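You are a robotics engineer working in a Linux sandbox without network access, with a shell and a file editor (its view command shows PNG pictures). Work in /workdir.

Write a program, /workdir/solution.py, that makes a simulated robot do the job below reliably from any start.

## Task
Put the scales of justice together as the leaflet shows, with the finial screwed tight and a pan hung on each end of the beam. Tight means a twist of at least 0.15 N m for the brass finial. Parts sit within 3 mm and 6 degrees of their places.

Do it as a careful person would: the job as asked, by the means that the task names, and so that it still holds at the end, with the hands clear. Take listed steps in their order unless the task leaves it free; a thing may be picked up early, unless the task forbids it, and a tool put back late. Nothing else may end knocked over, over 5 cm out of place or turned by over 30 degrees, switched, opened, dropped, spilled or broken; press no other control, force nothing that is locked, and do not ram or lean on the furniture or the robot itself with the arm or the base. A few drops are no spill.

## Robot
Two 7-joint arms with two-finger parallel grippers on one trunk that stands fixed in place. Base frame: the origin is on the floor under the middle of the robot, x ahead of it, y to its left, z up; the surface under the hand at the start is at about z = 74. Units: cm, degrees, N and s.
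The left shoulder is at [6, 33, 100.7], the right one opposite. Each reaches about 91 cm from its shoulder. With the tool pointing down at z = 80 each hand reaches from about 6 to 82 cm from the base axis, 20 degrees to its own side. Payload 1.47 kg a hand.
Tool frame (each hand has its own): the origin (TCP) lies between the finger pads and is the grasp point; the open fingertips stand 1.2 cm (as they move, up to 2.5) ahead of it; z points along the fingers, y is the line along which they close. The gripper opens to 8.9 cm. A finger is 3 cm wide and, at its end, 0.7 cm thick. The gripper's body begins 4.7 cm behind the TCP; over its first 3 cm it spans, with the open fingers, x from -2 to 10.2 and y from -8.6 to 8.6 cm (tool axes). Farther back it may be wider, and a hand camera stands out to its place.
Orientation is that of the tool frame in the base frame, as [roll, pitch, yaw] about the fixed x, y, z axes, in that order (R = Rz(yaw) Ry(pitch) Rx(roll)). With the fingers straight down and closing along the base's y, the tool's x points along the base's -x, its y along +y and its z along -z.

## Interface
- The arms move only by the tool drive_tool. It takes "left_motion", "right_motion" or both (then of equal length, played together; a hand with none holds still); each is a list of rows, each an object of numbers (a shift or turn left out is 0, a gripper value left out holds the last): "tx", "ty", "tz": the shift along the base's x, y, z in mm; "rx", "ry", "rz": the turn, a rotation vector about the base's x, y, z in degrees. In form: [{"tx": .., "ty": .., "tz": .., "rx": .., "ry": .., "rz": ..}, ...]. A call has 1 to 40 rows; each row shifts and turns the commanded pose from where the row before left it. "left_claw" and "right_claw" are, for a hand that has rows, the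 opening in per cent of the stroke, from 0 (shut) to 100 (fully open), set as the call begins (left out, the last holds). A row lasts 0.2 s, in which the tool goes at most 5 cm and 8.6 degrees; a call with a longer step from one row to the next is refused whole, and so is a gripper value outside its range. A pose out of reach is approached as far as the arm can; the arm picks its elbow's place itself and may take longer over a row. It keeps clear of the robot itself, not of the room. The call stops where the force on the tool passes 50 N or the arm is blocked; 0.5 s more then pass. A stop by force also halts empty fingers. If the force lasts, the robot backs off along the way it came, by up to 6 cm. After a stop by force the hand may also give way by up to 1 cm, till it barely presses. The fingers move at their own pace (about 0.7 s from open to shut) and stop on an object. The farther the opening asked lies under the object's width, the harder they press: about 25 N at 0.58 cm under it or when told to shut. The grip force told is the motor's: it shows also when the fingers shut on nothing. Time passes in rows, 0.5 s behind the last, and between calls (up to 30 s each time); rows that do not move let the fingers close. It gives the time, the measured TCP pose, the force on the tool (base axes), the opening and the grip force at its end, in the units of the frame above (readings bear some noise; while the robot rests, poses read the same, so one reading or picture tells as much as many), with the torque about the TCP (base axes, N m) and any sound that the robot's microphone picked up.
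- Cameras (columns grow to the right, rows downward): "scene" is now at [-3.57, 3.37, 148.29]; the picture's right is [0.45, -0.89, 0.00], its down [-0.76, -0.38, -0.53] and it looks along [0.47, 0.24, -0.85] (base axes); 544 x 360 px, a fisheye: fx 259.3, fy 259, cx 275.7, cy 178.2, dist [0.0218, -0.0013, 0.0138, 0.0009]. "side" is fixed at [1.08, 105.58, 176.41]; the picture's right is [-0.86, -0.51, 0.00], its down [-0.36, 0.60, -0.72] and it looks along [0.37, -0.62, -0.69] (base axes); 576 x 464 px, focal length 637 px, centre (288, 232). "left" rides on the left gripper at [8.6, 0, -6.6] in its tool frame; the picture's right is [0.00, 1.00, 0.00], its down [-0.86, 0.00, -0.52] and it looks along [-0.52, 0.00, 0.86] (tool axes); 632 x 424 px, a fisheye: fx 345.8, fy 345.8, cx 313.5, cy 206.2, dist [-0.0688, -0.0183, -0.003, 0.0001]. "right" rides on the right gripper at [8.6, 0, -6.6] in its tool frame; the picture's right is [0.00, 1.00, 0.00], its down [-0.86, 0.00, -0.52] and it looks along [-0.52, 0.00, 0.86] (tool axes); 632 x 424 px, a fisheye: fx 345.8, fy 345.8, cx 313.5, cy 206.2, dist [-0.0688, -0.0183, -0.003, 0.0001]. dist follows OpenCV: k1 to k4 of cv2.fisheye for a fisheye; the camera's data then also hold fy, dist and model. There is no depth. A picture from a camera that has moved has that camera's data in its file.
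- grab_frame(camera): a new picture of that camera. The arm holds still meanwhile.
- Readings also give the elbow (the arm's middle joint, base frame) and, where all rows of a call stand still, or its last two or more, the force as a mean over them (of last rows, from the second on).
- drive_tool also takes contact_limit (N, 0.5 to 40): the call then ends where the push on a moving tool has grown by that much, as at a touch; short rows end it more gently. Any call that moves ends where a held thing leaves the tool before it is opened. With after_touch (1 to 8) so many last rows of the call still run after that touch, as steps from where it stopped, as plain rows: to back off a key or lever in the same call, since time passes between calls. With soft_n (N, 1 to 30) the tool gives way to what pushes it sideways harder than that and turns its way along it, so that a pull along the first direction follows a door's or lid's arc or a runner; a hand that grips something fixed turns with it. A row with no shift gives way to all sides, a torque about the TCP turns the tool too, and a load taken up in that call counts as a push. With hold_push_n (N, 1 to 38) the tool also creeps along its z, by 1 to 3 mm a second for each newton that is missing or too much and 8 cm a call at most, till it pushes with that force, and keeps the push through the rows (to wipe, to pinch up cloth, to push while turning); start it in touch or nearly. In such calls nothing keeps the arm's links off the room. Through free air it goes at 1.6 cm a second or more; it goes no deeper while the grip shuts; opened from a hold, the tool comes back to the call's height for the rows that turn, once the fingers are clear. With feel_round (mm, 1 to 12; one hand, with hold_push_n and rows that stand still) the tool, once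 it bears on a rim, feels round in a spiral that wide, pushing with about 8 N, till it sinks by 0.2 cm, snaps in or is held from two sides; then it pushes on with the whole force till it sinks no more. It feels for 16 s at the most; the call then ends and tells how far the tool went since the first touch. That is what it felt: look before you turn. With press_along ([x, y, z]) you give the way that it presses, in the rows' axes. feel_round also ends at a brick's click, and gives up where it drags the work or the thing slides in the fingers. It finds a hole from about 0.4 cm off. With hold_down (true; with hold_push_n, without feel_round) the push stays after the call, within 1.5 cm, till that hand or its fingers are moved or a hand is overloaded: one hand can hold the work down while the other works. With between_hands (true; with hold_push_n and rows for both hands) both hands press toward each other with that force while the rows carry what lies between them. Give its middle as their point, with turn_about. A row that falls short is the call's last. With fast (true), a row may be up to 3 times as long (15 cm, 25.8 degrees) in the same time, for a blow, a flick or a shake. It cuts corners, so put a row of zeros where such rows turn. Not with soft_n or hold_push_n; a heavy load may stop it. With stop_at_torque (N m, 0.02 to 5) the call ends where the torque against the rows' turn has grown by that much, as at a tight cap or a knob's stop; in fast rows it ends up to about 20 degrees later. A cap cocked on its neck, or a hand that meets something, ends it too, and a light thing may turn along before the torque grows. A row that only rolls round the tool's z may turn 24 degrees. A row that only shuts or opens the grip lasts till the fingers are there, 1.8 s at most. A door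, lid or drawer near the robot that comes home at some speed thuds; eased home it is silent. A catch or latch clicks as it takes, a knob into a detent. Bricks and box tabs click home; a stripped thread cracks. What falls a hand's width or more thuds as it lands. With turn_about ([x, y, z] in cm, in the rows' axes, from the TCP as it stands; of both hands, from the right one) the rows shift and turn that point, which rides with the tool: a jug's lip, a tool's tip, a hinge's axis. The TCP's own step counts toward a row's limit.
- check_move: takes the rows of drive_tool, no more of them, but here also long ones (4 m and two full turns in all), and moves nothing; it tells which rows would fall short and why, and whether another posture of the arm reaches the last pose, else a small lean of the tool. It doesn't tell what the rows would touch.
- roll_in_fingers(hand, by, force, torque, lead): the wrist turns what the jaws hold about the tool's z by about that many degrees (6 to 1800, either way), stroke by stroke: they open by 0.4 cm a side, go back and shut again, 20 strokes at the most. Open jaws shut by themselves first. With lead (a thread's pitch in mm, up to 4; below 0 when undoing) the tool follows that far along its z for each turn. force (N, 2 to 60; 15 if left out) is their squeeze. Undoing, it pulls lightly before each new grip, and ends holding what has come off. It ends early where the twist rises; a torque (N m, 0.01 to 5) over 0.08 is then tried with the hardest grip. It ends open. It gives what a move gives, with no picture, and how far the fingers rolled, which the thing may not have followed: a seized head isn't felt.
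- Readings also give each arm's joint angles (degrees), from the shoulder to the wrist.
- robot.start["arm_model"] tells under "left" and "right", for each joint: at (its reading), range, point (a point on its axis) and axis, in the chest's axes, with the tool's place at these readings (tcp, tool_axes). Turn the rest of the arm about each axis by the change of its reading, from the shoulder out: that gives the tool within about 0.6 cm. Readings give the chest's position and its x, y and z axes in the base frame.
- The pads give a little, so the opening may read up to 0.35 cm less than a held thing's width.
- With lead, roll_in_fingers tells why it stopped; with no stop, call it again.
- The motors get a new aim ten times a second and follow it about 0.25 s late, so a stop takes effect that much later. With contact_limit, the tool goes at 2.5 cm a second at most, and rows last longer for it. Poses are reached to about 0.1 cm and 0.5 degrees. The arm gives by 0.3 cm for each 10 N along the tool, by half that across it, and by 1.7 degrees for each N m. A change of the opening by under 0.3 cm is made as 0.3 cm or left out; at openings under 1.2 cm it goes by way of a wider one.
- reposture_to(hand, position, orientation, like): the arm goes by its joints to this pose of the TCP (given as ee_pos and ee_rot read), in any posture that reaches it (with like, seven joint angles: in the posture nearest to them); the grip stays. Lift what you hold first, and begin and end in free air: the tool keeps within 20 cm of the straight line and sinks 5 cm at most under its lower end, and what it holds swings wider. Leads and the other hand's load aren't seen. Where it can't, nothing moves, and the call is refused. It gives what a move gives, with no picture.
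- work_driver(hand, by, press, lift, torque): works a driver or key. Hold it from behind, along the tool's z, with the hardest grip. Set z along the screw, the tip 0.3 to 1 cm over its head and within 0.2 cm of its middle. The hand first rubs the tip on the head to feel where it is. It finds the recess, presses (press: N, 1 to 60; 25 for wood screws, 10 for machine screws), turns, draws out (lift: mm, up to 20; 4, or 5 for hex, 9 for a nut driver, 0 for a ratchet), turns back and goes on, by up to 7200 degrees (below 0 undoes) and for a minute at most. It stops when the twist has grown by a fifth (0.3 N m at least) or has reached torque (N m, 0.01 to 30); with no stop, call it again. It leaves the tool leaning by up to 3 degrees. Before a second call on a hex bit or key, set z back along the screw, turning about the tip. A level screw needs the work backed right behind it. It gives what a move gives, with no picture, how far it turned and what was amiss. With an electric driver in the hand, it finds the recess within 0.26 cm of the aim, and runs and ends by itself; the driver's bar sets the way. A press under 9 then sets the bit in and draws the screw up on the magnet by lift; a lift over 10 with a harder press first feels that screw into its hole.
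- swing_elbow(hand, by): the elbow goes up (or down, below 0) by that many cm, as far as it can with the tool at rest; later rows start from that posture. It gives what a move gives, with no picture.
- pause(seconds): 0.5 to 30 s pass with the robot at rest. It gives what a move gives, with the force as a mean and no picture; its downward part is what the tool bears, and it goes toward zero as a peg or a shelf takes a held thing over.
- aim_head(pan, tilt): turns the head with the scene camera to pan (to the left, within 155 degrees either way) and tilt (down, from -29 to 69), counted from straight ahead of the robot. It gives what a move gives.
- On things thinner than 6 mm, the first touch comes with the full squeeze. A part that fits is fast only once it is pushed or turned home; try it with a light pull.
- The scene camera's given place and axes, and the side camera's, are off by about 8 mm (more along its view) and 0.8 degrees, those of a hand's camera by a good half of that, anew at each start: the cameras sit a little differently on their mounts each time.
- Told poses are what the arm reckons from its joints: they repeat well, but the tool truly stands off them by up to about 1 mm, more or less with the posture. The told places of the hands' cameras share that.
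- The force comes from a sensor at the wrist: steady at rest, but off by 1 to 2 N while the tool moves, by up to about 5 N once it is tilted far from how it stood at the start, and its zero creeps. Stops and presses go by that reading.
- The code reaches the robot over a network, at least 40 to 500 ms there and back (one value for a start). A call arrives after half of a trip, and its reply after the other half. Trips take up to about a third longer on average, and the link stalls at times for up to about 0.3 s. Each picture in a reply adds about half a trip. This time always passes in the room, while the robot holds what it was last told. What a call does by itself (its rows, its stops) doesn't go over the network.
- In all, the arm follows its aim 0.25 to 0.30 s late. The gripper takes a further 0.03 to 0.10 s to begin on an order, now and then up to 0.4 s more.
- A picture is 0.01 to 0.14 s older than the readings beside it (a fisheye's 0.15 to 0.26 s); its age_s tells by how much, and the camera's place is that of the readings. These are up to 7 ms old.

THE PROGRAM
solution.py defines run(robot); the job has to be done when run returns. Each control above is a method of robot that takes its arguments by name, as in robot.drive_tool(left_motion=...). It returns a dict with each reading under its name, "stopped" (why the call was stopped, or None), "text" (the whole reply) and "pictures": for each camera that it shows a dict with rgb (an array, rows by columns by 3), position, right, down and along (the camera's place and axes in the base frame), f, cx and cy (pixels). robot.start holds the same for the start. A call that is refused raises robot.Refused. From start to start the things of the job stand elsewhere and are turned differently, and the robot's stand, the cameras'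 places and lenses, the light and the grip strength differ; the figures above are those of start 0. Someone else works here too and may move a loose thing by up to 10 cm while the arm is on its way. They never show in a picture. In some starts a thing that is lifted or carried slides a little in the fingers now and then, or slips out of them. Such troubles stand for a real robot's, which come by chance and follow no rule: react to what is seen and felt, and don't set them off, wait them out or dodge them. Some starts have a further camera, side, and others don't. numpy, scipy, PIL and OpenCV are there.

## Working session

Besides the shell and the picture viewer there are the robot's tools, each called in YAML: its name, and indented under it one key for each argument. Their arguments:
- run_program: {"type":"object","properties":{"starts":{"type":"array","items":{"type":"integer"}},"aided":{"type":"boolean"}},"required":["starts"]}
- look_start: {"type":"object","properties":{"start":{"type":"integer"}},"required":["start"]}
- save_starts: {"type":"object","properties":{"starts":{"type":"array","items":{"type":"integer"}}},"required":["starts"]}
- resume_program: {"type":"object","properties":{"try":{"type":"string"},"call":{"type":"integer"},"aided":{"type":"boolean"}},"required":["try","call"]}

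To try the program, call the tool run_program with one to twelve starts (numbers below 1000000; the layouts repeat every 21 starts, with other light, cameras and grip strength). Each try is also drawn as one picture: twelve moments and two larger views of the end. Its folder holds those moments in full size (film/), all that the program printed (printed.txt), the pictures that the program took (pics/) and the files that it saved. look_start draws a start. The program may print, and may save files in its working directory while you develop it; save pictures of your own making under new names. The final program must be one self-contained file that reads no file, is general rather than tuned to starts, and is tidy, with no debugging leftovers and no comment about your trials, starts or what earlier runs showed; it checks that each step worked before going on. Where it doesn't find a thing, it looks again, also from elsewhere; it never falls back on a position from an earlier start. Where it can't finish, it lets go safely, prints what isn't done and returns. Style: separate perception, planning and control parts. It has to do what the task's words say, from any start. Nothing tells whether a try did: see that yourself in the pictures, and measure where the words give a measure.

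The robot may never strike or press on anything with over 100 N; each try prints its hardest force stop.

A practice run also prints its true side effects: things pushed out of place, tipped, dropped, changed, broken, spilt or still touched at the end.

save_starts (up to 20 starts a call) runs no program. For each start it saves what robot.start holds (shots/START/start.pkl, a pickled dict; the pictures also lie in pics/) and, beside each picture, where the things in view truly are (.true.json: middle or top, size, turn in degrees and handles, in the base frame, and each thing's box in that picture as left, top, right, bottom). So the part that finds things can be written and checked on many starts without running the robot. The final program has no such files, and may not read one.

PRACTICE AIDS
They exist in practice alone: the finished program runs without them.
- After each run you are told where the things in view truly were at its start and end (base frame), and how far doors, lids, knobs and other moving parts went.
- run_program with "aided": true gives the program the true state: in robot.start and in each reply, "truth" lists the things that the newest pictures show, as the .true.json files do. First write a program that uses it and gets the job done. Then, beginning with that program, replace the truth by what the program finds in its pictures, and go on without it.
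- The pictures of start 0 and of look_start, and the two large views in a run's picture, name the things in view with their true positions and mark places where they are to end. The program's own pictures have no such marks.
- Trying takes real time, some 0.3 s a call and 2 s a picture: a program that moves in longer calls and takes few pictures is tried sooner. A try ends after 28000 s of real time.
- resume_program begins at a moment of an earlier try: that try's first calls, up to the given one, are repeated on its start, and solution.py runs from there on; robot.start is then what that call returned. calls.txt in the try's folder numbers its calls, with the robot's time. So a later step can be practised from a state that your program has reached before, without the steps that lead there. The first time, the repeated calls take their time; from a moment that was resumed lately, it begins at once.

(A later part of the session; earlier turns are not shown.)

```bash
cd /workdir && cat src/d_scene.py
```

```text
# ---------------------------------------------------------------------------
# Perception: finding the parts by their silhouettes
# ---------------------------------------------------------------------------

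PARTS = ("plinth", "column", "beam", "finial", "pan", "pan")
FIXED = 1e-6             # the doubt about something that cannot change

Find = namedtuple("Find", "score fill kind pose")


def colour_of(kind):
    return "marble" if kind == "plinth" else "brass"


class Thing:
    """A part or the leaflet. The plinth carries what is mounted on it, as (kind, offset)."""

    def __init__(self, kind, T):
        self.kind, self.pose, self.mounted = kind, T, []

    @property
    def pieces(self):
        return [(SHAPES[kind], colour_of(kind), self.pose @ offset)
                for kind, offset in [(self.kind, np.eye(4))] + self.mounted]

    @property
    def middle(self):
        return apply(self.pose, SHAPES[self.kind].middle)

    @property
    def cloud(self):
        return np.vstack([apply(T, shape.cloud) for shape, _, T in self.pieces])

    def on_table(self, rise=FIXED):
        """A body that may slide and turn on the table. Pans that hang from it swing, and are left out."""
        spin = FIXED if self.kind in ROUND and abs(self.pose[2, 2]) > 0.9 else 0.2
        pieces = [piece for i, piece in enumerate(self.pieces) if i == 0 or piece[0] is not SHAPES["pan"]]
        return Body(pieces, shift(*self.middle), (1, 1, rise, FIXED, FIXED, spin), grounded=True)


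def screens_of(things):
    return [(shape, T) for thing in things for shape, _, T in thing.pieces]


class Clues:
    """What a view says for and against a part, pixel by pixel, leaving out what is known."""

    def __init__(self, view, leaflet, screens=()):
        self.view = view
        self.clear = view.shows(view.grid) & ~view.behind(*view.fingers)
        if leaflet:
            self.clear &= ~grown(view.behind(SHAPES["leaflet"], leaflet.pose), 4)
        self.explain(screens)

    def explain(self, screens):
        claimed = np.zeros_like(self.clear)
        for shape, T in screens:
            if apply(inv(self.view.pose) @ T, shape.middle)[2] > 0:
                claimed |= self.view.silhouette(shape, T)
        self.free = self.clear & ~grown(claimed, 2)
        maps = {name: layer[::COARSE, ::COARSE] for name, layer in self.view.maps.items()}
        self.table = maps["table"] * self.clear
        self.evidence = {colour: (1.2 * maps[colour] - 0.2) * self.free - 0.8 * self.table
                         for colour in ("brass", "marble")}

    def weigh(self, kind, T):
        """The evidence for a part at this pose, the number of pixels that could give some, and of all its pixels."""
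        outlines = self.view.outlines(SHAPES[kind], T)
        corner, stencil = cutout(outlines)
        return [float((window(layer, corner, stencil.shape[::-1]) * stencil).sum())
                for layer in (self.evidence[colour_of(kind)], self.free)] + [float(stencil.sum())]

    def spots(self, colour, height):
        """Where blobs of a colour lie on the table, if their middles are at this height."""
        count, labels, stats, centres = cv2.connectedComponentsWithStats((self.evidence[colour] > 0.4).astype(np.uint8))
        spots = []
        for label in 1 + np.flatnonzero(stats[1:, cv2.CC_STAT_AREA] >= 20):
            ring = grown(labels == label, 5) & self.free & (labels == 0)
            spot = self.view.cast(centres[label] * COARSE, height)
            if self.table[ring].sum() > 0.4 * ring.sum() and np.linalg.norm(spot - self.view.pose[:3, 3]) < 75:
                spots.append((stats[label, cv2.CC_STAT_AREA], spot))
        return spots


def cutout(outlines):
    """The corner and the mask of the smallest window round some outlines."""
    points = np.vstack(outlines)
    corner = np.floor(points.min(0)).astype(int)
    return corner, paint(outlines, corner, np.ceil(points.max(0)).astype(int) - corner + 1)


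def window(layer, corner, size):
    """A part of a map, with zeros beyond its border."""
    move = np.float32([[1, 0, -corner[0]], [0, 1, -corner[1]]])
    return cv2.warpAffine(layer.astype(np.float32, copy=False), move, tuple(map(int, size)), flags=cv2.INTER_NEAREST)


def slide_match(kind, T, clues, reach, slack):
    """The shift over the table that fits a part best. Views may disagree by slack."""
    shape, step = SHAPES[kind], reach / 12
    span = np.arange(-12, 13) * step
    slides = np.stack(np.meshgrid(span, span, 0), -1)[:, :, 0]
    middle = apply(T, shape.middle)
    total = np.zeros(slides.shape[:2], np.float32)
    for clue in clues:
        moves = np.round((clue.view.project(middle + slides) - clue.view.project(middle)) / COARSE).astype(int)
        least, most = moves.min((0, 1)), moves.max((0, 1))
        corner, stencil = cutout(clue.view.outlines(shape, T))
        patch = window(clue.evidence[colour_of(kind)], corner + least, most - least + stencil.shape[::-1])
        response = cv2.matchTemplate(patch, stencil.astype(np.float32), cv2.TM_CCORR)
        scores = response[moves[..., 1] - least[1], moves[..., 0] - least[0]]
        total += 0.1 * scores + 0.9 * cv2.dilate(scores, np.ones((1 + 2 * round(slack / step),) * 2))
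    return total.max(), shift(*slides[np.unravel_index(total.argmax(), total.shape)]) @ T


def match(kind, poses, clues, slack):
    """The best fit of a part near one of these poses, which share a place on the table."""
    middle = apply(poses[0], SHAPES[kind].middle)
    clues = [clue for clue in clues if clue.view.shows(clue.view.project(middle))]
    if not clues:
        return Find(0, 0, kind, poses[0])
    fits = sorted((slide_match(kind, T, clues, 4.5, slack) for T in poses), key=lambda fit: -fit[0])
    score, T = max((slide_match(kind, T, clues, 1.8, slack) for _, T in fits[:4]), key=lambda fit: fit[0])
    _, free, whole = np.transpose([clue.weigh(kind, T) for clue in clues])
    return Find(score, score / (free.sum() + 1) if (free > 0.5 * whole).any() else 0, kind, T)


def nudge_match(kind, T, clue, frame, steps):
    """Nudge a pose by ever finer steps (twists in a frame) while its silhouette gains by it."""
    best = clue.weigh(kind, T)[0]
    for scale in (1, 1, 1, 0.5, 0.5, 0.5, 0.25, 0.25, 0.125):
        for step in np.vstack([steps, np.negative(steps)]):
            nudged = frame @ twist(scale * step) @ inv(frame) @ T
            score = clue.weigh(kind, nudged)[0]
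            if score > 1.005 * best + 1:
                best, T = score, nudged
    return T


def stay_heading(T, views, screens):
    """An upright pan's pose turned so that its two thin stays lie on lines in the views."""
    turned = T @ turn(Z, np.arange(0, 180, 2))
    stays = np.vstack([np.linspace(cone.a, cone.b, 24)[2:-2] for cone in SHAPES["pan"].solids[2:]])
    points, bare = apply(turned, stays), Shape(SHAPES["pan"].solids[:2])
    along = np.diff(points.reshape(len(turned), 2, -1, 3), axis=2)[:, :, :1].repeat(len(stays) // 2, 2).reshape(points.shape)
    merit = 0
    for view in views:
        eye = view.pose[:3, 3]
        across = unit(np.cross(along, points - eye)) * (0.13 + 0.005 * np.linalg.norm(points - eye, axis=-1, keepdims=True))
        left, middle, right = (view.sample(view.smooth, view.project(points + side * across)) for side in (-1, 0, 1))
        contrast = np.sqrt(np.maximum(((middle - left) * (middle - right)).sum(-1), 0))
        seen = view.shows(view.project(points))
        for shape, place in [(bare, T), view.fingers] + screens:
            seen &= ~shape.hides(apply(inv(place), eye), apply(inv(place), points.reshape(-1, 3))).reshape(seen.shape)
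        merit = merit + (np.sqrt(contrast) * seen).sum(1)
    return turned[np.argmax(merit + np.roll(merit, 1) / 2 + np.roll(merit, -1) / 2)]


def find_leaflet(views, table):
    """The leaflet, by its lower edge: it covers the table behind that, but not before it or beside it."""
    step = 0.5
    spots = np.stack(np.meshgrid(np.arange(60, 104, step), np.arange(-50, 75, step), table, indexing="ij"), -1)[:, :, 0]
    covered, count = 0, 0.5
    for view in views:
        pixels = view.project(spots)
        seen = view.shows(pixels) * view.sample(Clues(view, None).clear.astype(np.float32), pixels / COARSE)
        covered, count = covered + seen * (1 - 2 * view.sample(view.maps["table"], pixels)), count + seen
    span = np.arange(-26, 26.1, step)
    offsets = np.stack(np.meshgrid(span, span, 0, indexing="ij"), -1)[:, :, 0]
    best, leaflet = 0.4, None
    for yaw in np.arange(-30, 31, 1.5):
        depth, aside, _ = np.moveaxis(apply(turn(Z, -yaw), offsets), -1, 0)
        beyond = np.abs(aside) - LEAFLET_WIDTH / 2
        kernel = (np.abs(depth) < 1.5) * np.where(beyond < 0, np.sign(depth), -3.0 * (beyond < 3) * (depth > 0))
        scores = cv2.filter2D((covered / count).astype(np.float32), -1, kernel / np.abs(kernel).sum(),
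                              borderType=cv2.BORDER_CONSTANT)
        if scores.max() > best:
            spot = spots[np.unravel_index(scores.argmax(), scores.shape)]
            best, leaflet = scores.max(), Thing("leaflet", shift(*spot) @ turn(Z, yaw))
    return leaflet


# ---------------------------------------------------------------------------
# Perception: the scene as far as it is known
# ---------------------------------------------------------------------------

GOOD_FIT = 0.4           # the least share of a part's outline that has to lie on edges
IN_HAND_DOUBT = (0.5, 0.15, 0.5, 0.015, 0.15, 0.04)
IN_HAND_STEPS = np.diag([0.4, 0, 0.4, 0, 0.08, 0])[[0, 2, 4]]


class Scene:
    def __init__(self):
        self.calibration = Calibration()
        self.calibrated = False
        self.leaflet = None
        self.parts = []          # what stands or lies on the table
        self.held = None         # the part in the working hand
        self.mounted = []        # shared with the plinth, and kept while that is lost from sight
        self.fallen = set()      # kinds that may rest in any way

    @property
    def plinth(self):
        return next((part for part in self.parts if part.kind == "plinth"), None)

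    @property
    def missing(self):
        kinds = list(PARTS)
        for kind in [part.kind for part in self.others()] + [kind for kind, _ in self.mounted]:
            kinds.remove(kind)
        return kinds

    def others(self, *things):
        return [part for part in self.parts + [self.held] if part and part not in things]

    def screens(self, thing):
        """All that may cover a thing in a picture, with what is mounted on it."""
        return screens_of(self.others(thing)) + screens_of([thing])[1:]

    def survey(self, views):
        """Find the leaflet and all parts afresh. The first survey also calibrates the cameras."""
        self.parts = []
        self.leaflet = self.leaflet or find_leaflet(views, self.calibration.table)
        for _ in range(3):
            found = self._detect(views)
            if found and not self.calibrated:
                self._calibrate(found, views)
            for thing in found:
                self._confirm(thing, [thing.pose], views)
            self.fallen.update(self.missing)

    def update(self, view):
        """Forget the parts that a view shows to be gone, and find them if it shows where they went."""
        clue = Clues(view, self.leaflet)
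        for part in list(self.parts):
            if view.shows(view.project(part.middle)):
                clue.explain(self.screens(part))
                score, free, whole = clue.weigh(part.kind, part.pose)
                if free > max(0.4 * whole, 40) and score < 0.05 * free:
                    self.parts.remove(part)
        if self.missing:
            for thing in self._detect([view]):
                self._confirm(thing, [thing.pose], [view])

    def locate(self, thing, view, rise=FIXED):
        """Measure a part on the table closely; it is forgotten if it does not fit."""
        slid = match(thing.kind, [thing.pose], [Clues(view, self.leaflet, self.screens(thing))], 0).pose
        starts = [thing.pose, slid] if apart(slid, thing.pose)[0] > 0.4 else [thing.pose]
        return self._confirm(thing, starts, [view], rise)

    def locate_plinth(self, view):
        """Measure the plinth closely against this camera, and how far the beam has turned in its play."""
        plinth = self.plinth
        if not plinth or not self.locate(plinth, view, rise=0.15):
            return False
        for index, (kind, offset) in enumerate(self.mounted):
            deviation = self.deviation(index, [view]) if kind == "beam" else None
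            if deviation is not None:
                self.mounted[index] = kind, offset @ turn(Z, heading(deviation))
                return self._confirm(plinth, [plinth.pose], [view], 0.15)
        return True

    def locate_held(self, view):
        """Measure how the held part sits in the fingers; tells whether it was seen there."""
        held, screens = self.held, screens_of(self.parts)
        pads = view.tool @ shift(z=1.5)
        bodies = []
        for start in (held.pose, nudge_match(held.kind, held.pose, Clues(view, self.leaflet, screens), pads, IN_HAND_STEPS)):
            bodies.append(Body(Thing(held.kind, start).pieces, pads, IN_HAND_DOUBT))
            adjust(bodies[-1:], [view], screens, (10, 6, 3, 2, 2))
        best = max(bodies, key=lambda body: body.support)
        if best.fit > GOOD_FIT:
            held.pose = best.pieces[0][2]
        return best.fit > GOOD_FIT

    def deviation(self, index, views):
        """How far a mounted part is seen from its seat, as a pose in the seat's frame, or None."""
        kind, offset = self.mounted[index]
        seat = self.plinth.pose @ offset
        doubt = (0.2, 0.2, 0.5, 0.1, 0.1, 0.2) if kind == "pan" else (0.05, 0.05, 0.5, 0.01, 0.01, 0.1 if kind == "beam" else FIXED)
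        body = Body(Thing(kind, seat).pieces, seat @ shift(z=BOSS_BOTTOM * (kind == "pan")), doubt)
        screens = self.screens(self.plinth)
        del screens[index - len(self.mounted)]
        adjust([body], views, screens + screens_of([self.plinth])[:1], (10, 6, 3, 2, 2))
        return inv(seat) @ body.motion @ seat if body.fit > GOOD_FIT else None

    def _calibrate(self, things, views):
        prior = self.calibration.information
        for reaches in ((12, 8, 5, 3), (4, 2, 2)):
            self.calibration.information = prior
            bodies = [thing.on_table() for thing in things]
            adjust(bodies, views, (), reaches, learn=True)
            for thing, body in zip(things, bodies):
                thing.pose = body.motion @ thing.pose
        self.leaflet = find_leaflet(views, self.calibration.table) or self.leaflet
        self.calibrated = True

    def _confirm(self, thing, starts, views, rise=FIXED):
        """Fit a part to the edges in the views from the best of some poses, or forget it."""
        screens, fits = screens_of(self.others(thing)), []
        for start in starts:
            thing.pose = start
            for reaches in ((10, 6, 3), (3, 2, 2)):
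                body = thing.on_table(rise)
                adjust([body], views, screens, reaches)
                thing.pose = body.motion @ thing.pose
                if thing.kind == "pan" and lean(thing.pose) < 10 and reaches[0] > 3:
                    thing.pose = stay_heading(thing.pose, views, screens)
            fits.append((body.support, body.fit, thing.pose))
        _, fit, thing.pose = max(fits, key=lambda fit: fit[0])
        if fit < GOOD_FIT:
            self.parts.remove(thing)
        return fit >= GOOD_FIT

    def _detect(self, views):
        """Find what is missing among the blobs that nothing known accounts for."""
        clues = [Clues(view, self.leaflet) for view in views]
        found = []
        for colour in ("marble", "brass"):
            kinds = [kind for kind in RESTS if colour_of(kind) == colour]
            if not set(kinds) & set(self.missing):
                continue
            for clue in clues:
                clue.explain(screens_of(self.others()))
            spots = [spot for clue in clues for spot in clue.spots(colour, self.calibration.table + 1.5)]
            tried, finds = [], []
            for _, spot in sorted(spots, key=lambda pair: -pair[0])[:30]:
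                if all(np.linalg.norm(spot - other) > 2.5 for other in tried):
                    tried.append(spot)
                    finds.append(max(self._readings(kinds, spot, clues), key=lambda find: find.score))
            taken = [part.cloud for part in self.parts]
            for find in sorted(finds, key=lambda find: -find.score):
                thing = Thing(find.kind, find.pose)
                if find.fill > 0.35 and all(cKDTree(cloud).query(thing.cloud)[0].min() > 0.3 for cloud in taken):
                    taken.append(thing.cloud)
                    if find.kind in self.missing:
                        self._enter(thing, clues)
                        found.append(thing)
        return found

    def _readings(self, kinds, spot, clues):
        """The best fit at a spot of each kind in each of its likely rests."""
        for kind in kinds:
            for attitude, yaws in RESTS[kind][:None if kind in self.fallen else 1 + (kind == "finial")]:
                place = shift(*spot[:2], self.calibration.table) @ turn(Z, np.array(yaws)) @ resting(kind, attitude)
                yield match(kind, place, clues, 0.2 if self.calibrated else 0.8)

    def _enter(self, thing, clues):
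        """Take up a found part. The plinth is turned so that what is mounted on it shows."""
        def shown(T):
            return sum(clue.weigh(kind, T @ offset)[0] for kind, offset in self.mounted for clue in clues)

        if thing.kind == "plinth":
            thing.mounted = self.mounted
            thing.pose = max(thing.pose @ symmetries("plinth"), key=shown)
        self.parts.append(thing)
```

```bash
cd /workdir && cat src/e_kinematics.py src/f_grasps.py src/g_planner.py
```

```text
# ---------------------------------------------------------------------------
# Planning: the arms' kinematics
# ---------------------------------------------------------------------------

WRIST_LENGTH = 24.7      # from the TCP back to the wrist
LONGEST_STRETCH = 64.2   # from the shoulder to the wrist, a little short of straight
TURN_WEIGHT = 20.0       # cm that count as much as one radian


class Arm:
    """Forward and inverse kinematics of one arm, for many postures at once."""

    def __init__(self, start, hand):
        model = start["arm_model"][hand]
        chest = pose(np.transpose(start["chest axes"]), start["chest position"])
        self.at = np.array(model["at"])
        self.low, self.high = np.transpose(model["range"])
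        self.points = apply(chest, model["point"])
        self.axes = unit(np.array(model["axis"]) @ chest[:3, :3].T)
        self.crosses = np.cross(np.eye(3), self.axes[:, None])
        tool = chest @ pose(np.transpose(model["tool_axes"]), model["tcp"])
        self.tool = pose(Rotation.from_matrix(tool[:3, :3]).as_matrix(), tool[:3, 3])
        self.shoulder = self.points[0]

    def forward(self, joints):
        """The tool's poses, and a point and the direction of each joint's axis."""
        angles = np.radians(joints - self.at)[..., None, None]
        R, t = np.tile(np.eye(3), (len(joints), 1, 1)), 0
        points, axes = [], []
        for i, cross in enumerate(self.crosses):
            points.append(R @ self.points[i] + t)
            axes.append(R @ self.axes[i])
            R = R @ (np.eye(3) + np.sin(angles[:, i]) * cross + (1 - np.cos(angles[:, i])) * (cross @ cross))
            t = points[-1] - R @ self.points[i]
        return pose(R, t) @ self.tool, np.stack(points, 1), np.stack(axes, 1)

    def solve(self, tools, joints, rounds, mobility=np.ones(7)):
        """Postures near the given ones for these poses, and whether they get there."""
        for _ in range(rounds):
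            reached, points, axes = self.forward(joints)
            turns = np.cross(reached[:, :3, :3], tools[:, :3, :3], axis=1).sum(2) / 2
            error = np.hstack([tools[:, :3, 3] - reached[:, :3, 3], TURN_WEIGHT * turns])
            rates = np.concatenate([np.cross(axes, reached[:, None, :3, 3] - points), TURN_WEIGHT * axes], 2)
            eased = rates * mobility[:, None]
            steps = np.degrees(eased @ np.linalg.solve(rates.transpose(0, 2, 1) @ eased + np.eye(6), error[..., None]))
            joints = joints + steps[..., 0] / np.maximum(1, np.abs(steps).max(1) / 20)
        return joints, np.linalg.norm(error, axis=1) < 0.1

    def postures(self, tools):
        """An elbow-up posture for each pose, and how awkward it is (infinite if out of reach)."""
        wrist = tools[:, :3, 3] - WRIST_LENGTH * tools[:, :3, 2] - self.shoulder
        joints = np.tile([0.0, 15, 0, 95, 0, 70, 0], (len(tools), 1))
        joints[:, 0] = -np.degrees(np.arctan2(wrist[:, 1], wrist[:, 0]))
        own = inv(self.forward(joints)[0]) @ tools
        joints[:, 6] = np.degrees(np.arctan2(own[:, 1, 0] - own[:, 0, 1], own[:, 0, 0] + own[:, 1, 1]))
        joints[:, 6] *= np.sign(self.axes[6] @ self.tool[:3, 2])
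        joints, reached = self.solve(tools, joints, 25, np.array([1, 1, 0.02, 1, 1, 1, 1]))
        joints[:, 6] = (joints[:, 6] + 180) % 360 - 180
        stretch = np.linalg.norm(self.forward(joints)[1][:, 4] - self.shoulder, axis=1)
        elbow, roll, bend, spin = joints[:, 3:].T
        usable = (reached & (stretch < LONGEST_STRETCH) & (elbow > 20) & (bend > -70) & (bend < 135)
                  & (joints > self.low + 15).all(1) & (joints < self.high - 15).all(1))
        cost = (np.maximum(stretch - 60, 0) ** 2 / 20 + (roll / 120) ** 2
                + np.maximum(1 - np.abs(bend) / 25, 0) + (np.maximum(np.abs(spin) - 100, 0) / 55) ** 2)
        return joints, np.where(usable, cost, np.inf)

    def follow(self, tools, joints):
        """The postures that the arm passes through along these poses, or None."""
        passed = []
        for tool in tools:
            (joints,), (reached,) = self.solve(tool[None], joints[None], 5)
            if not reached or (joints < self.low + 3).any() or (joints > self.high - 3).any():
                return None
            passed.append(joints)
        return np.array(passed)


# ---------------------------------------------------------------------------
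# Planning: the ways to hold each part
# ---------------------------------------------------------------------------

Grasp = namedtuple("Grasp", "tool width cost carries")   # tool: its pose in the part's frame


def pinch(width, tip, tilt, cost, frame=np.eye(4), carries=True):
    """A grasp along the frame's y, either way round.

    The hand leans from the frame's z towards its x, with the middle of the
    fingertips at tip (x, z). A grasp that does not carry only serves to drag."""
    tool = frame @ shift(tip[0], 0, tip[1]) @ turn(Y, tilt) @ turn(X, 180) @ shift(z=-fingertip(width))
    return [Grasp(tool @ turn(Z, spin), width, cost, carries) for spin in (0, 180)]


def sine_cosine(degrees):
    return np.array([np.sin(np.radians(degrees)), np.cos(np.radians(degrees))])


def plinth_grasps():
    for azimuth, width in ((0, 0.5), (90, 1.0)):
        for tilt in (0, 20, 40, 55):
            yield from pinch(width, (0, 12.5) - sine_cosine(tilt), tilt, tilt / 60 + 1 - width, turn(Z, azimuth), False)


def column_grasps():
    for tilt in (0, 12, 25, 40):
        yield from pinch(3.2, (0, 10.7) - 1.7 * sine_cosine(tilt), tilt, tilt / 60)
    for tilt in (45, 60, 75, 90, 110, 130):
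        for bite in (1.2, 0.6):
            yield from pinch(2.55, (0, 6.0) - bite * sine_cosine(tilt), tilt, 2.2 - bite)


def beam_grasps():
    for tilt in (0, 15, 30, 45):
        tip = (-min(1.1, tilt / 23), 0.2 + FINGER_HALF_WIDTH * sine_cosine(tilt)[0])
        yield from pinch(1.95, tip, tilt, (tilt / 25) ** 2)
    for side in (90, -90):
        for bite in (0.55, 0.1):
            yield from pinch(BEAM_HEIGHT, (3.6, -bite), 0, 2 - bite, shift(z=BEAM_HEIGHT / 2) @ turn(X, side))
    for azimuth in (45, 65, 90, 115, 135, 225, 245, 270, 295, 315):
        for tilt in (20, 30, 40):
            yield from pinch(0.4, (0, 1.15 + tilt / 110), tilt, tilt / 20, shift(PIN_SPAN) @ turn(Z, azimuth), False)


def finial_grasps():
    width = 2 * FINIAL_RADIUS
    for tilt in (0, 15):
        yield from pinch(width, (0, 0.4 + tilt / 50), tilt, tilt / 30)
    for tilt, floors in ((30, [-0.3, 0.15]), (45, [-0.3, 0.15]), (60, [-0.3, 0.15]), (75, [0.15]), (90, [-0.6]),
                         (110, [-0.3]), (130, [0.4])):
        for floor in floors:
            sine, cosine = FINGER_HALF_WIDTH * np.abs(sine_cosine(tilt))
            overlap = FINIAL_DRUM - floor - min(sine, 0.9) * (tilt < 70)
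            yield from pinch(width, (0.2 - FINIAL_RADIUS + cosine, floor + sine), tilt, max(0.0, 1.5 - overlap))


def pan_grasps():
    for azimuth in range(0, 180, 15):
        for tilt in (0, 12, 25, 40, 60, 75, 90):
            for low in (BOSS_BOTTOM + 0.2, BOSS_BOTTOM + 0.45):
                sine, cosine = sine_cosine(tilt)
                aside = (tilt > 45) * np.array([-sine - FINGER_HALF_WIDTH * cosine, FINGER_HALF_WIDTH * sine - cosine])
                cost = tilt / 50 + abs(azimuth - 90) / 45 + 3 * (low - BOSS_BOTTOM - 0.2)
                yield from pinch(2.2, (0, low) + aside, tilt, cost, turn(Z, azimuth))


def finial_grip(finial):
    """Where the TCP has to be to roll an upright finial by its drum."""
    return apply(finial, (0.45 + fingertip(2 * FINIAL_RADIUS)) * Z)


def box_distance(points, boxes):
    """How far each point lies outside the nearest box, along the axis where that is most."""
    middles, halves = boxes.mean(-1), np.diff(boxes)[..., 0] / 2
    return np.min([(np.abs(points - middle) - half).max(-1) for middle, half in zip(middles, halves)], axis=0)


def fitting(kind, grasps):
    """The grasps in which the part touches nothing of the hand but the pads."""
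    cloud = SHAPES[kind].cloud
    return [g for g in grasps if box_distance(apply(inv(g.tool), cloud), hand_boxes(g.width + 0.3)).min() > 0.02]


GRASPS = {kind: fitting(kind, grasps) for kind, grasps in (
    ("plinth", plinth_grasps()), ("column", column_grasps()), ("beam", beam_grasps()),
    ("finial", finial_grasps()), ("pan", pan_grasps()))}


# ---------------------------------------------------------------------------
# Planning: clearances, routes and the choice of grasps
# ---------------------------------------------------------------------------

HOVER = 8.0              # how far the open hand stands back for a look before it takes a part
PLAY = 1.4               # how much wider than a part the fingers open
HANDLING = 4.0           # the cost of one more pick and place, against the costs of awkward grasps
LINK_RADIUS = 5.5

Site = namedtuple("Site", "pose way mounts")             # way: the offsets through which a part comes in
Move = namedtuple("Move", "cost hand grasp tool site")   # tool: where the hand takes the part


def table_site(T):
    return Site(T, [2.5 * Z], False)


def seats(plinth, kind):
    """The free seats for a kind of part. Each way ends just over the first touch."""
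    if kind != "pan":
        height = {"column": STEP_TOP, "beam": STEP_TOP + COLUMN_HEIGHT, "finial": THREAD_TOP}[kind]
        return [Site(plinth.pose @ shift(z=height), [(STUD_TOP - height + gap) * Z for gap in (2.0, 0.45)], True)]
    beam = plinth.pose @ dict(plinth.mounted)["beam"]
    hung = [plinth.pose @ offset for other, offset in plinth.mounted if other == "pan"]
    ends = beam @ turn(Z, np.array([0, 180])) @ shift(PIN_SPAN, 0, BEAM_HEIGHT - BOSS_BOTTOM)
    return [Site(end, [6.5 * end[:3, 0] + 2.5 * Z, 2.5 * Z, 2.0 * Z], True)
            for end in ends if all(apart(end, pan)[0] > PIN_SPAN for pan in hung)]


def nearest_hold(kind, sites, grasp, tool):
    """The site, and the tool pose that holds a part there, which lie nearest to a tool pose."""
    holds = [(site, hold) for site in sites for hold in site.pose @ symmetries(kind) @ grasp.tool]
    return min(holds, key=lambda pair: np.dot(apart(pair[1], tool), (1, 0.2)))


def hand_points(opening):
    """The hand's boxes, with room to spare round all but the fingers' ends, and their corners."""
    boxes = np.vstack([hand_boxes(opening), [CAMERA_BOX]])
    boxes[4:] += (-0.5, 0.5)
    return boxes, np.array([(x, y, z) for xs, ys, zs in boxes for x in xs for y in ys for z in zs])


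class Space:
    """The room that the table and some things leave free."""

    def __init__(self, things, table):
        self.things, self.table = things, table
        self.cloud = np.vstack([thing.cloud for thing in things] + [[(0, 0, -1e3)]])
        self.tree = cKDTree(self.cloud)

    def top(self, kinds):
        return max([thing.cloud[:, 2].max() for thing in self.things if thing.kind in kinds] + [self.table])

    def distance(self, points):
        return np.minimum(self.tree.query(points, distance_upper_bound=10)[0], 10)

    def hand_gap(self, tools, opening):
        """How far the hand stays from the things (3 cm at most); negative where it meets the table."""
        boxes, corners = hand_points(opening)
        gaps = np.where(apply(tools, corners)[..., 2].min(1) > self.table + 0.07, 3.0, -1.0)
        bounds = np.stack([corners.min(0), corners.max(0)], -1)[None]
        for chunk in np.array_split(np.flatnonzero(gaps > 0), 1 + len(tools) // 100):
            if len(chunk):
                near = self.cloud[cKDTree(tools[chunk, :3, 3]).query(self.cloud)[0] < 30]
                local = apply(inv(tools[chunk]), near)
                index = np.nonzero(box_distance(local, bounds) < 3)
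                np.minimum.at(gaps, chunk[index[0]], box_distance(local[index], boxes))
        return gaps

    def link_gap(self, arm, joints):
        """How far the forearm and the wrist stay from the things and the table."""
        points = arm.forward(joints)[1]
        spine = np.concatenate([np.linspace(points[:, 3], points[:, 4], 8), points[None, :, 6]])
        return np.minimum(self.distance(spine), spine[..., 2] - self.table).min(0) - LINK_RADIUS

    def admits(self, kind, site, gap):
        """Whether a part keeps this far from the things at a site and on its way there."""
        places = pose(p=np.array(site.way + [np.zeros(3)])) @ site.pose
        return self.load_gap(places, SHAPES[kind].cloud).min() > gap

    def load_gap(self, tools, load):
        return self.distance(apply(tools, load)).min(1) if len(load) else np.full(len(tools), 10.0)


class Planner:
    def __init__(self, start):
        self.arms = {hand: Arm(start, hand) for hand in HANDS}

    def burden(self, hand, tools, openings, space):
        """How awkward each tool pose is; infinite if it is out of reach or not clear."""
        gaps, cost = np.zeros(len(tools)), np.full(len(tools), np.inf)
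        for opening in np.unique(openings):
            gaps[openings == opening] = space.hand_gap(tools[openings == opening], opening)
        clear = gaps > 0.07
        if clear.any():
            joints, awkward = self.arms[hand].postures(tools[clear])
            awkward[space.link_gap(self.arms[hand], joints) < 1] = np.inf
            cost[clear] = awkward + np.maximum(1 - gaps[clear], 0)
        return cost

    def rate(self, hand, kind, grasps, site, space):
        """The cost of each grasp at a site, and the tool pose of its best look-alike."""
        alike = site.pose @ symmetries(kind)[:, None] @ np.array([grasp.tool for grasp in grasps])
        tools, widths = alike.reshape(-1, 4, 4), np.tile([grasp.width for grasp in grasps], len(alike))
        tilt = 180 - lean(tools)
        cost = site.mounts * ((tilt / 25) ** 2 + 8 * np.maximum(-tools[:, 2, 0], 0))
        stations = [(tools, widths)] + [(tools @ shift(z=-back), widths + PLAY) for back in (0, HOVER / 2, HOVER)]
        stations += [(shift(*offset) @ tools, widths) for offset in site.way]
        worst = np.zeros(len(tools))
        for poses, openings in stations:
            alive = np.isfinite(worst)
            if alive.any():
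                worst[alive] = np.maximum(worst[alive], self.burden(hand, poses[alive], openings[alive], space))
        cost = (cost + worst + 0.2 * (1 - tools[:, 0, 0])).reshape(alike.shape[:2])
        return cost.min(0), alike[cost.argmin(0), np.arange(len(grasps))]

    def spare_sites(self, kind, space):
        """Places on the table, within both hands' reach, where a part can be set down and taken anew."""
        spots = np.array([(x, y, space.table) for x in range(42, 63, 4) for y in range(-16, 17, 4)], float)
        room = cKDTree(space.cloud[:, :2]).query(spots[:, :2])[0]
        merit = np.minimum(room, 18) - 0.1 * np.linalg.norm(spots[:, :2] - (52, 0), axis=1)
        rests = RESTS[kind][:2 if kind in ROUND else 1]
        sites = []
        for _ in range(2):
            spot = spots[merit.argmax()]
            merit[np.linalg.norm(spots - spot, axis=1) < 12] -= 100
            sites += [table_site(shift(*spot) @ turn(Z, yaw) @ resting(kind, attitude))
                      for attitude, yaws in rests for yaw in range(0, yaws[-1] + 1, 30)]
        return [site for site in sites if space.admits(kind, site, 2.5)]

    def choose(self, thing, seats, space):
        """The first move of the easiest way to bring a part to one of its seats, or None."""
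        grasps = [grasp for grasp in GRASPS[thing.kind] if grasp.carries]
        own = np.array([grasp.cost for grasp in grasps])

        def rated(site):
            return [self.rate(hand, thing.kind, grasps, site, space) for hand in HANDS]

        sites = [table_site(thing.pose)] + seats
        ratings = [rated(site) for site in sites]
        for spare in (False, True):
            if spare:
                sites += self.spare_sites(thing.kind, space)
                ratings += [rated(site) for site in sites[len(ratings):]]
            costs = np.array([[cost for cost, _ in rating] for rating in ratings])
            pairs = costs[:, None] + costs + own + HANDLING
            graph = pairs.min((2, 3))
            graph[1:1 + len(seats)] = np.inf
            totals, before = dijkstra(np.where(np.isfinite(graph), graph, 0), indices=0, return_predecessors=True)
            step = 1 + totals[1:1 + len(seats)].argmin()
            total = totals[step]
            if total < 2 * HANDLING or not np.isfinite(costs[0]).any():
                break
        if not np.isfinite(total):
            return None
        while before[step] != 0:
            step = before[step]
        h, g = np.unravel_index(pairs[0, step].argmin(), pairs.shape[2:])
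        return Move(total, HANDS[h], grasps[g], ratings[0][h][1][g], sites[step])

    def placing(self, hand, kind, grasp, sites, space):
        """The easiest of these sites for a part that is held so, with the tool's pose there, or None."""
        ratings = [self.rate(hand, kind, [grasp], site, space) for site in sites]
        options = [(costs[0], site, tools[0]) for site, (costs, tools) in zip(sites, ratings) if np.isfinite(costs[0])]
        return min(options, key=lambda option: option[0])[1:] if options else None

    def workable(self, plinth, space, limit):
        """Whether each step that is left can be done at this plinth with no more than this cost."""
        model = Thing("plinth", plinth.pose)
        width = 2 * FINIAL_RADIUS
        if self.upright_hand(finial_grip(plinth.pose @ shift(z=THREAD_TOP)), width + PLAY, space) is None:
            return False
        for index, kind in enumerate(PARTS[1:]):
            site = seats(model, kind)[0]
            around = Space(space.things + [model], space.table)
            if index >= len(plinth.mounted) and not self.ease(kind, [site], around) < limit:
                return False
            model.mounted.append((kind, inv(model.pose) @ site.pose))
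        return True

    def ease(self, kind, sites, space):
        """The least cost of holding a part at one of these sites."""
        grasps = sorted((grasp for grasp in GRASPS[kind] if grasp.carries), key=lambda grasp: grasp.cost)[:30]
        own = np.array([grasp.cost for grasp in grasps])
        return min([(self.rate(hand, kind, grasps, site, space)[0] + own).min() for hand in HANDS for site in sites])

    def upright_hand(self, point, opening, space):
        """The hand and tool pose that can best roll about the vertical through a point, or None."""
        tools = np.array([hand_down(point, azimuth) for azimuth in range(-180, 180, 15)])
        if space.hand_gap(tools, opening).min() < 0.07:
            return None
        costs = []
        for hand in HANDS:
            joints, cost = self.arms[hand].postures(np.vstack([tools, shift(z=3) @ tools]))
            costs.append(cost.reshape(2, -1).max(0) + np.abs(joints[:len(tools), 6]) / 180)
        h, t = np.unravel_index(np.argmin(costs), np.shape(costs))
        return (HANDS[h], tools[t]) if np.isfinite(costs[h][t]) else None

    def drag(self, handle, load, space, suits):
        """The shortest slide of a thing over the table that makes it suit, as a Move, or None.

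        The handle is the part of it that the hand takes; load is all its points."""
        grasps = GRASPS[handle.kind]
        centre = shift(*handle.pose[:2, 3])
        slides = [(np.hypot(x, y) + abs(yaw) / 6, shift(x, y) @ centre @ turn(Z, yaw) @ inv(centre))
                  for x in range(-18, 7, 3) for y in range(-12, 13, 3) for yaw in (0, 25, -25, 50, -50)]
        starts = {hand: self.rate(hand, handle.kind, grasps, table_site(handle.pose), space) for hand in HANDS}
        for _, slide in sorted(slides, key=lambda pair: pair[0])[1:]:
            goal = slide @ handle.pose
            motions = line(handle.pose, goal) @ inv(handle.pose)
            gaps = space.load_gap(motions, load)
            if gaps.min() < min(1.5, gaps[0] - 0.05) or gaps[-1] < 1.5 or not suits(slide):
                continue
            options = [(costs[g] + grasps[g].cost, hand, g) for hand, (costs, _) in starts.items()
                       for g in np.flatnonzero(np.isfinite(costs))]
            for cost, hand, g in sorted(options)[:8]:
                tool = starts[hand][1][g]
                passing = np.vstack([motions @ tool, [slide @ tool @ shift(z=-HOVER)]])
                if np.isfinite(self.burden(hand, passing, np.full(len(passing), grasps[g].width + PLAY), space)).all():
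                    return Move(cost, hand, grasps[g], tool, table_site(goal))
        return None

    def climb(self, hand, tool, height):
        """A path up by this height that draws in where the arm's reach ends, or None."""
        arm = self.arms[hand]
        inward = unit((arm.shoulder - tool[:3, 3]) * (1, 1, 0))
        rises, pulls = np.linspace(0, height, 2 + int(height / 2))[1:], np.arange(0, 18, 1.5)
        tools = pose(p=rises[:, None, None] * Z + pulls[:, None] * inward) @ tool
        wrists = tools[..., :3, 3] - WRIST_LENGTH * tools[..., :3, 2]
        within = np.linalg.norm(wrists - arm.shoulder, axis=-1) < LONGEST_STRETCH - 0.7 * (rises[:, None] > 2)
        if not within.any(1).all():
            return None
        return np.vstack([[tool], tools[np.arange(len(rises)), within.argmax(1)]])

    def route(self, hand, joints, start, goal, opening, load, space):
        """A clear path for the tool: up, across and down. Load: the held part's points in the tool frame."""
        arm = self.arms[hand]
        outline = np.vstack([hand_points(opening)[1], load])

        def lowest(tools):
            return apply(tools, outline)[..., 2].min(-1)

        def gaps(tools):
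            return np.minimum(space.hand_gap(tools, opening), space.load_gap(tools, load))

        def passable(path):
            reach = np.min([np.linalg.norm(path[:, :3, 3] - end[:3, 3], axis=1) / 4 + 0.8 * gap - 0.1
                            for end, gap in zip((start, goal), at_ends)], axis=0)
            if (gaps(path) < np.minimum(reach, 2.0)).any():
                return False
            passed = arm.follow(path, joints)
            return passed is not None and space.link_gap(arm, passed).min() > 0.5

        at_ends = gaps(np.array([start, goal]))
        distance, angle = apart(start, goal)
        if distance < 6 and angle < 30 and passable(line(start, goal)):
            return line(start, goal)
        tall = ("column", "pan") if len(load) else ("column", "pan", "plinth", "finial")
        safe = max(space.top(tall) + 2.5, space.table + 6, min(lowest(goal), space.table + 22))
        for level in safe + np.array([0, 5, 10, -4, -8]):
            up, down = (self.climb(hand, end, max(level - lowest(end), 0.01)) for end in (start, goal))
            risen = arm.follow(up, joints) if up is not None and down is not None else None
            if risen is None:
                continue
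            arrived = arm.postures(down[-1:])[0][0]
            count = int(max(apart(up[-1], down[-1])[0] / 1.2, np.abs(arrived - risen[-1]).max() / 4)) + 3
            shares = np.linspace(0, 1, count)
            swing = arm.forward(risen[-1] + shares[:, None] * (arrived - risen[-1]))[0]
            for bulge in ((0, 0), (-7, 0), (-15, 0), (0, 10), (0, -10), (-10, 15), (-10, -15), (8, 0), (-24, 0)):
                across = pose(p=np.sin(np.pi * shares)[:, None] * (*bulge, 0)) @ swing
                across[:, 2, 3] += np.maximum(level - lowest(across), 0)
                path = np.vstack([up[1:], across[1:-1], down[::-1]])
                if passable(path):
                    return path
        return None
```

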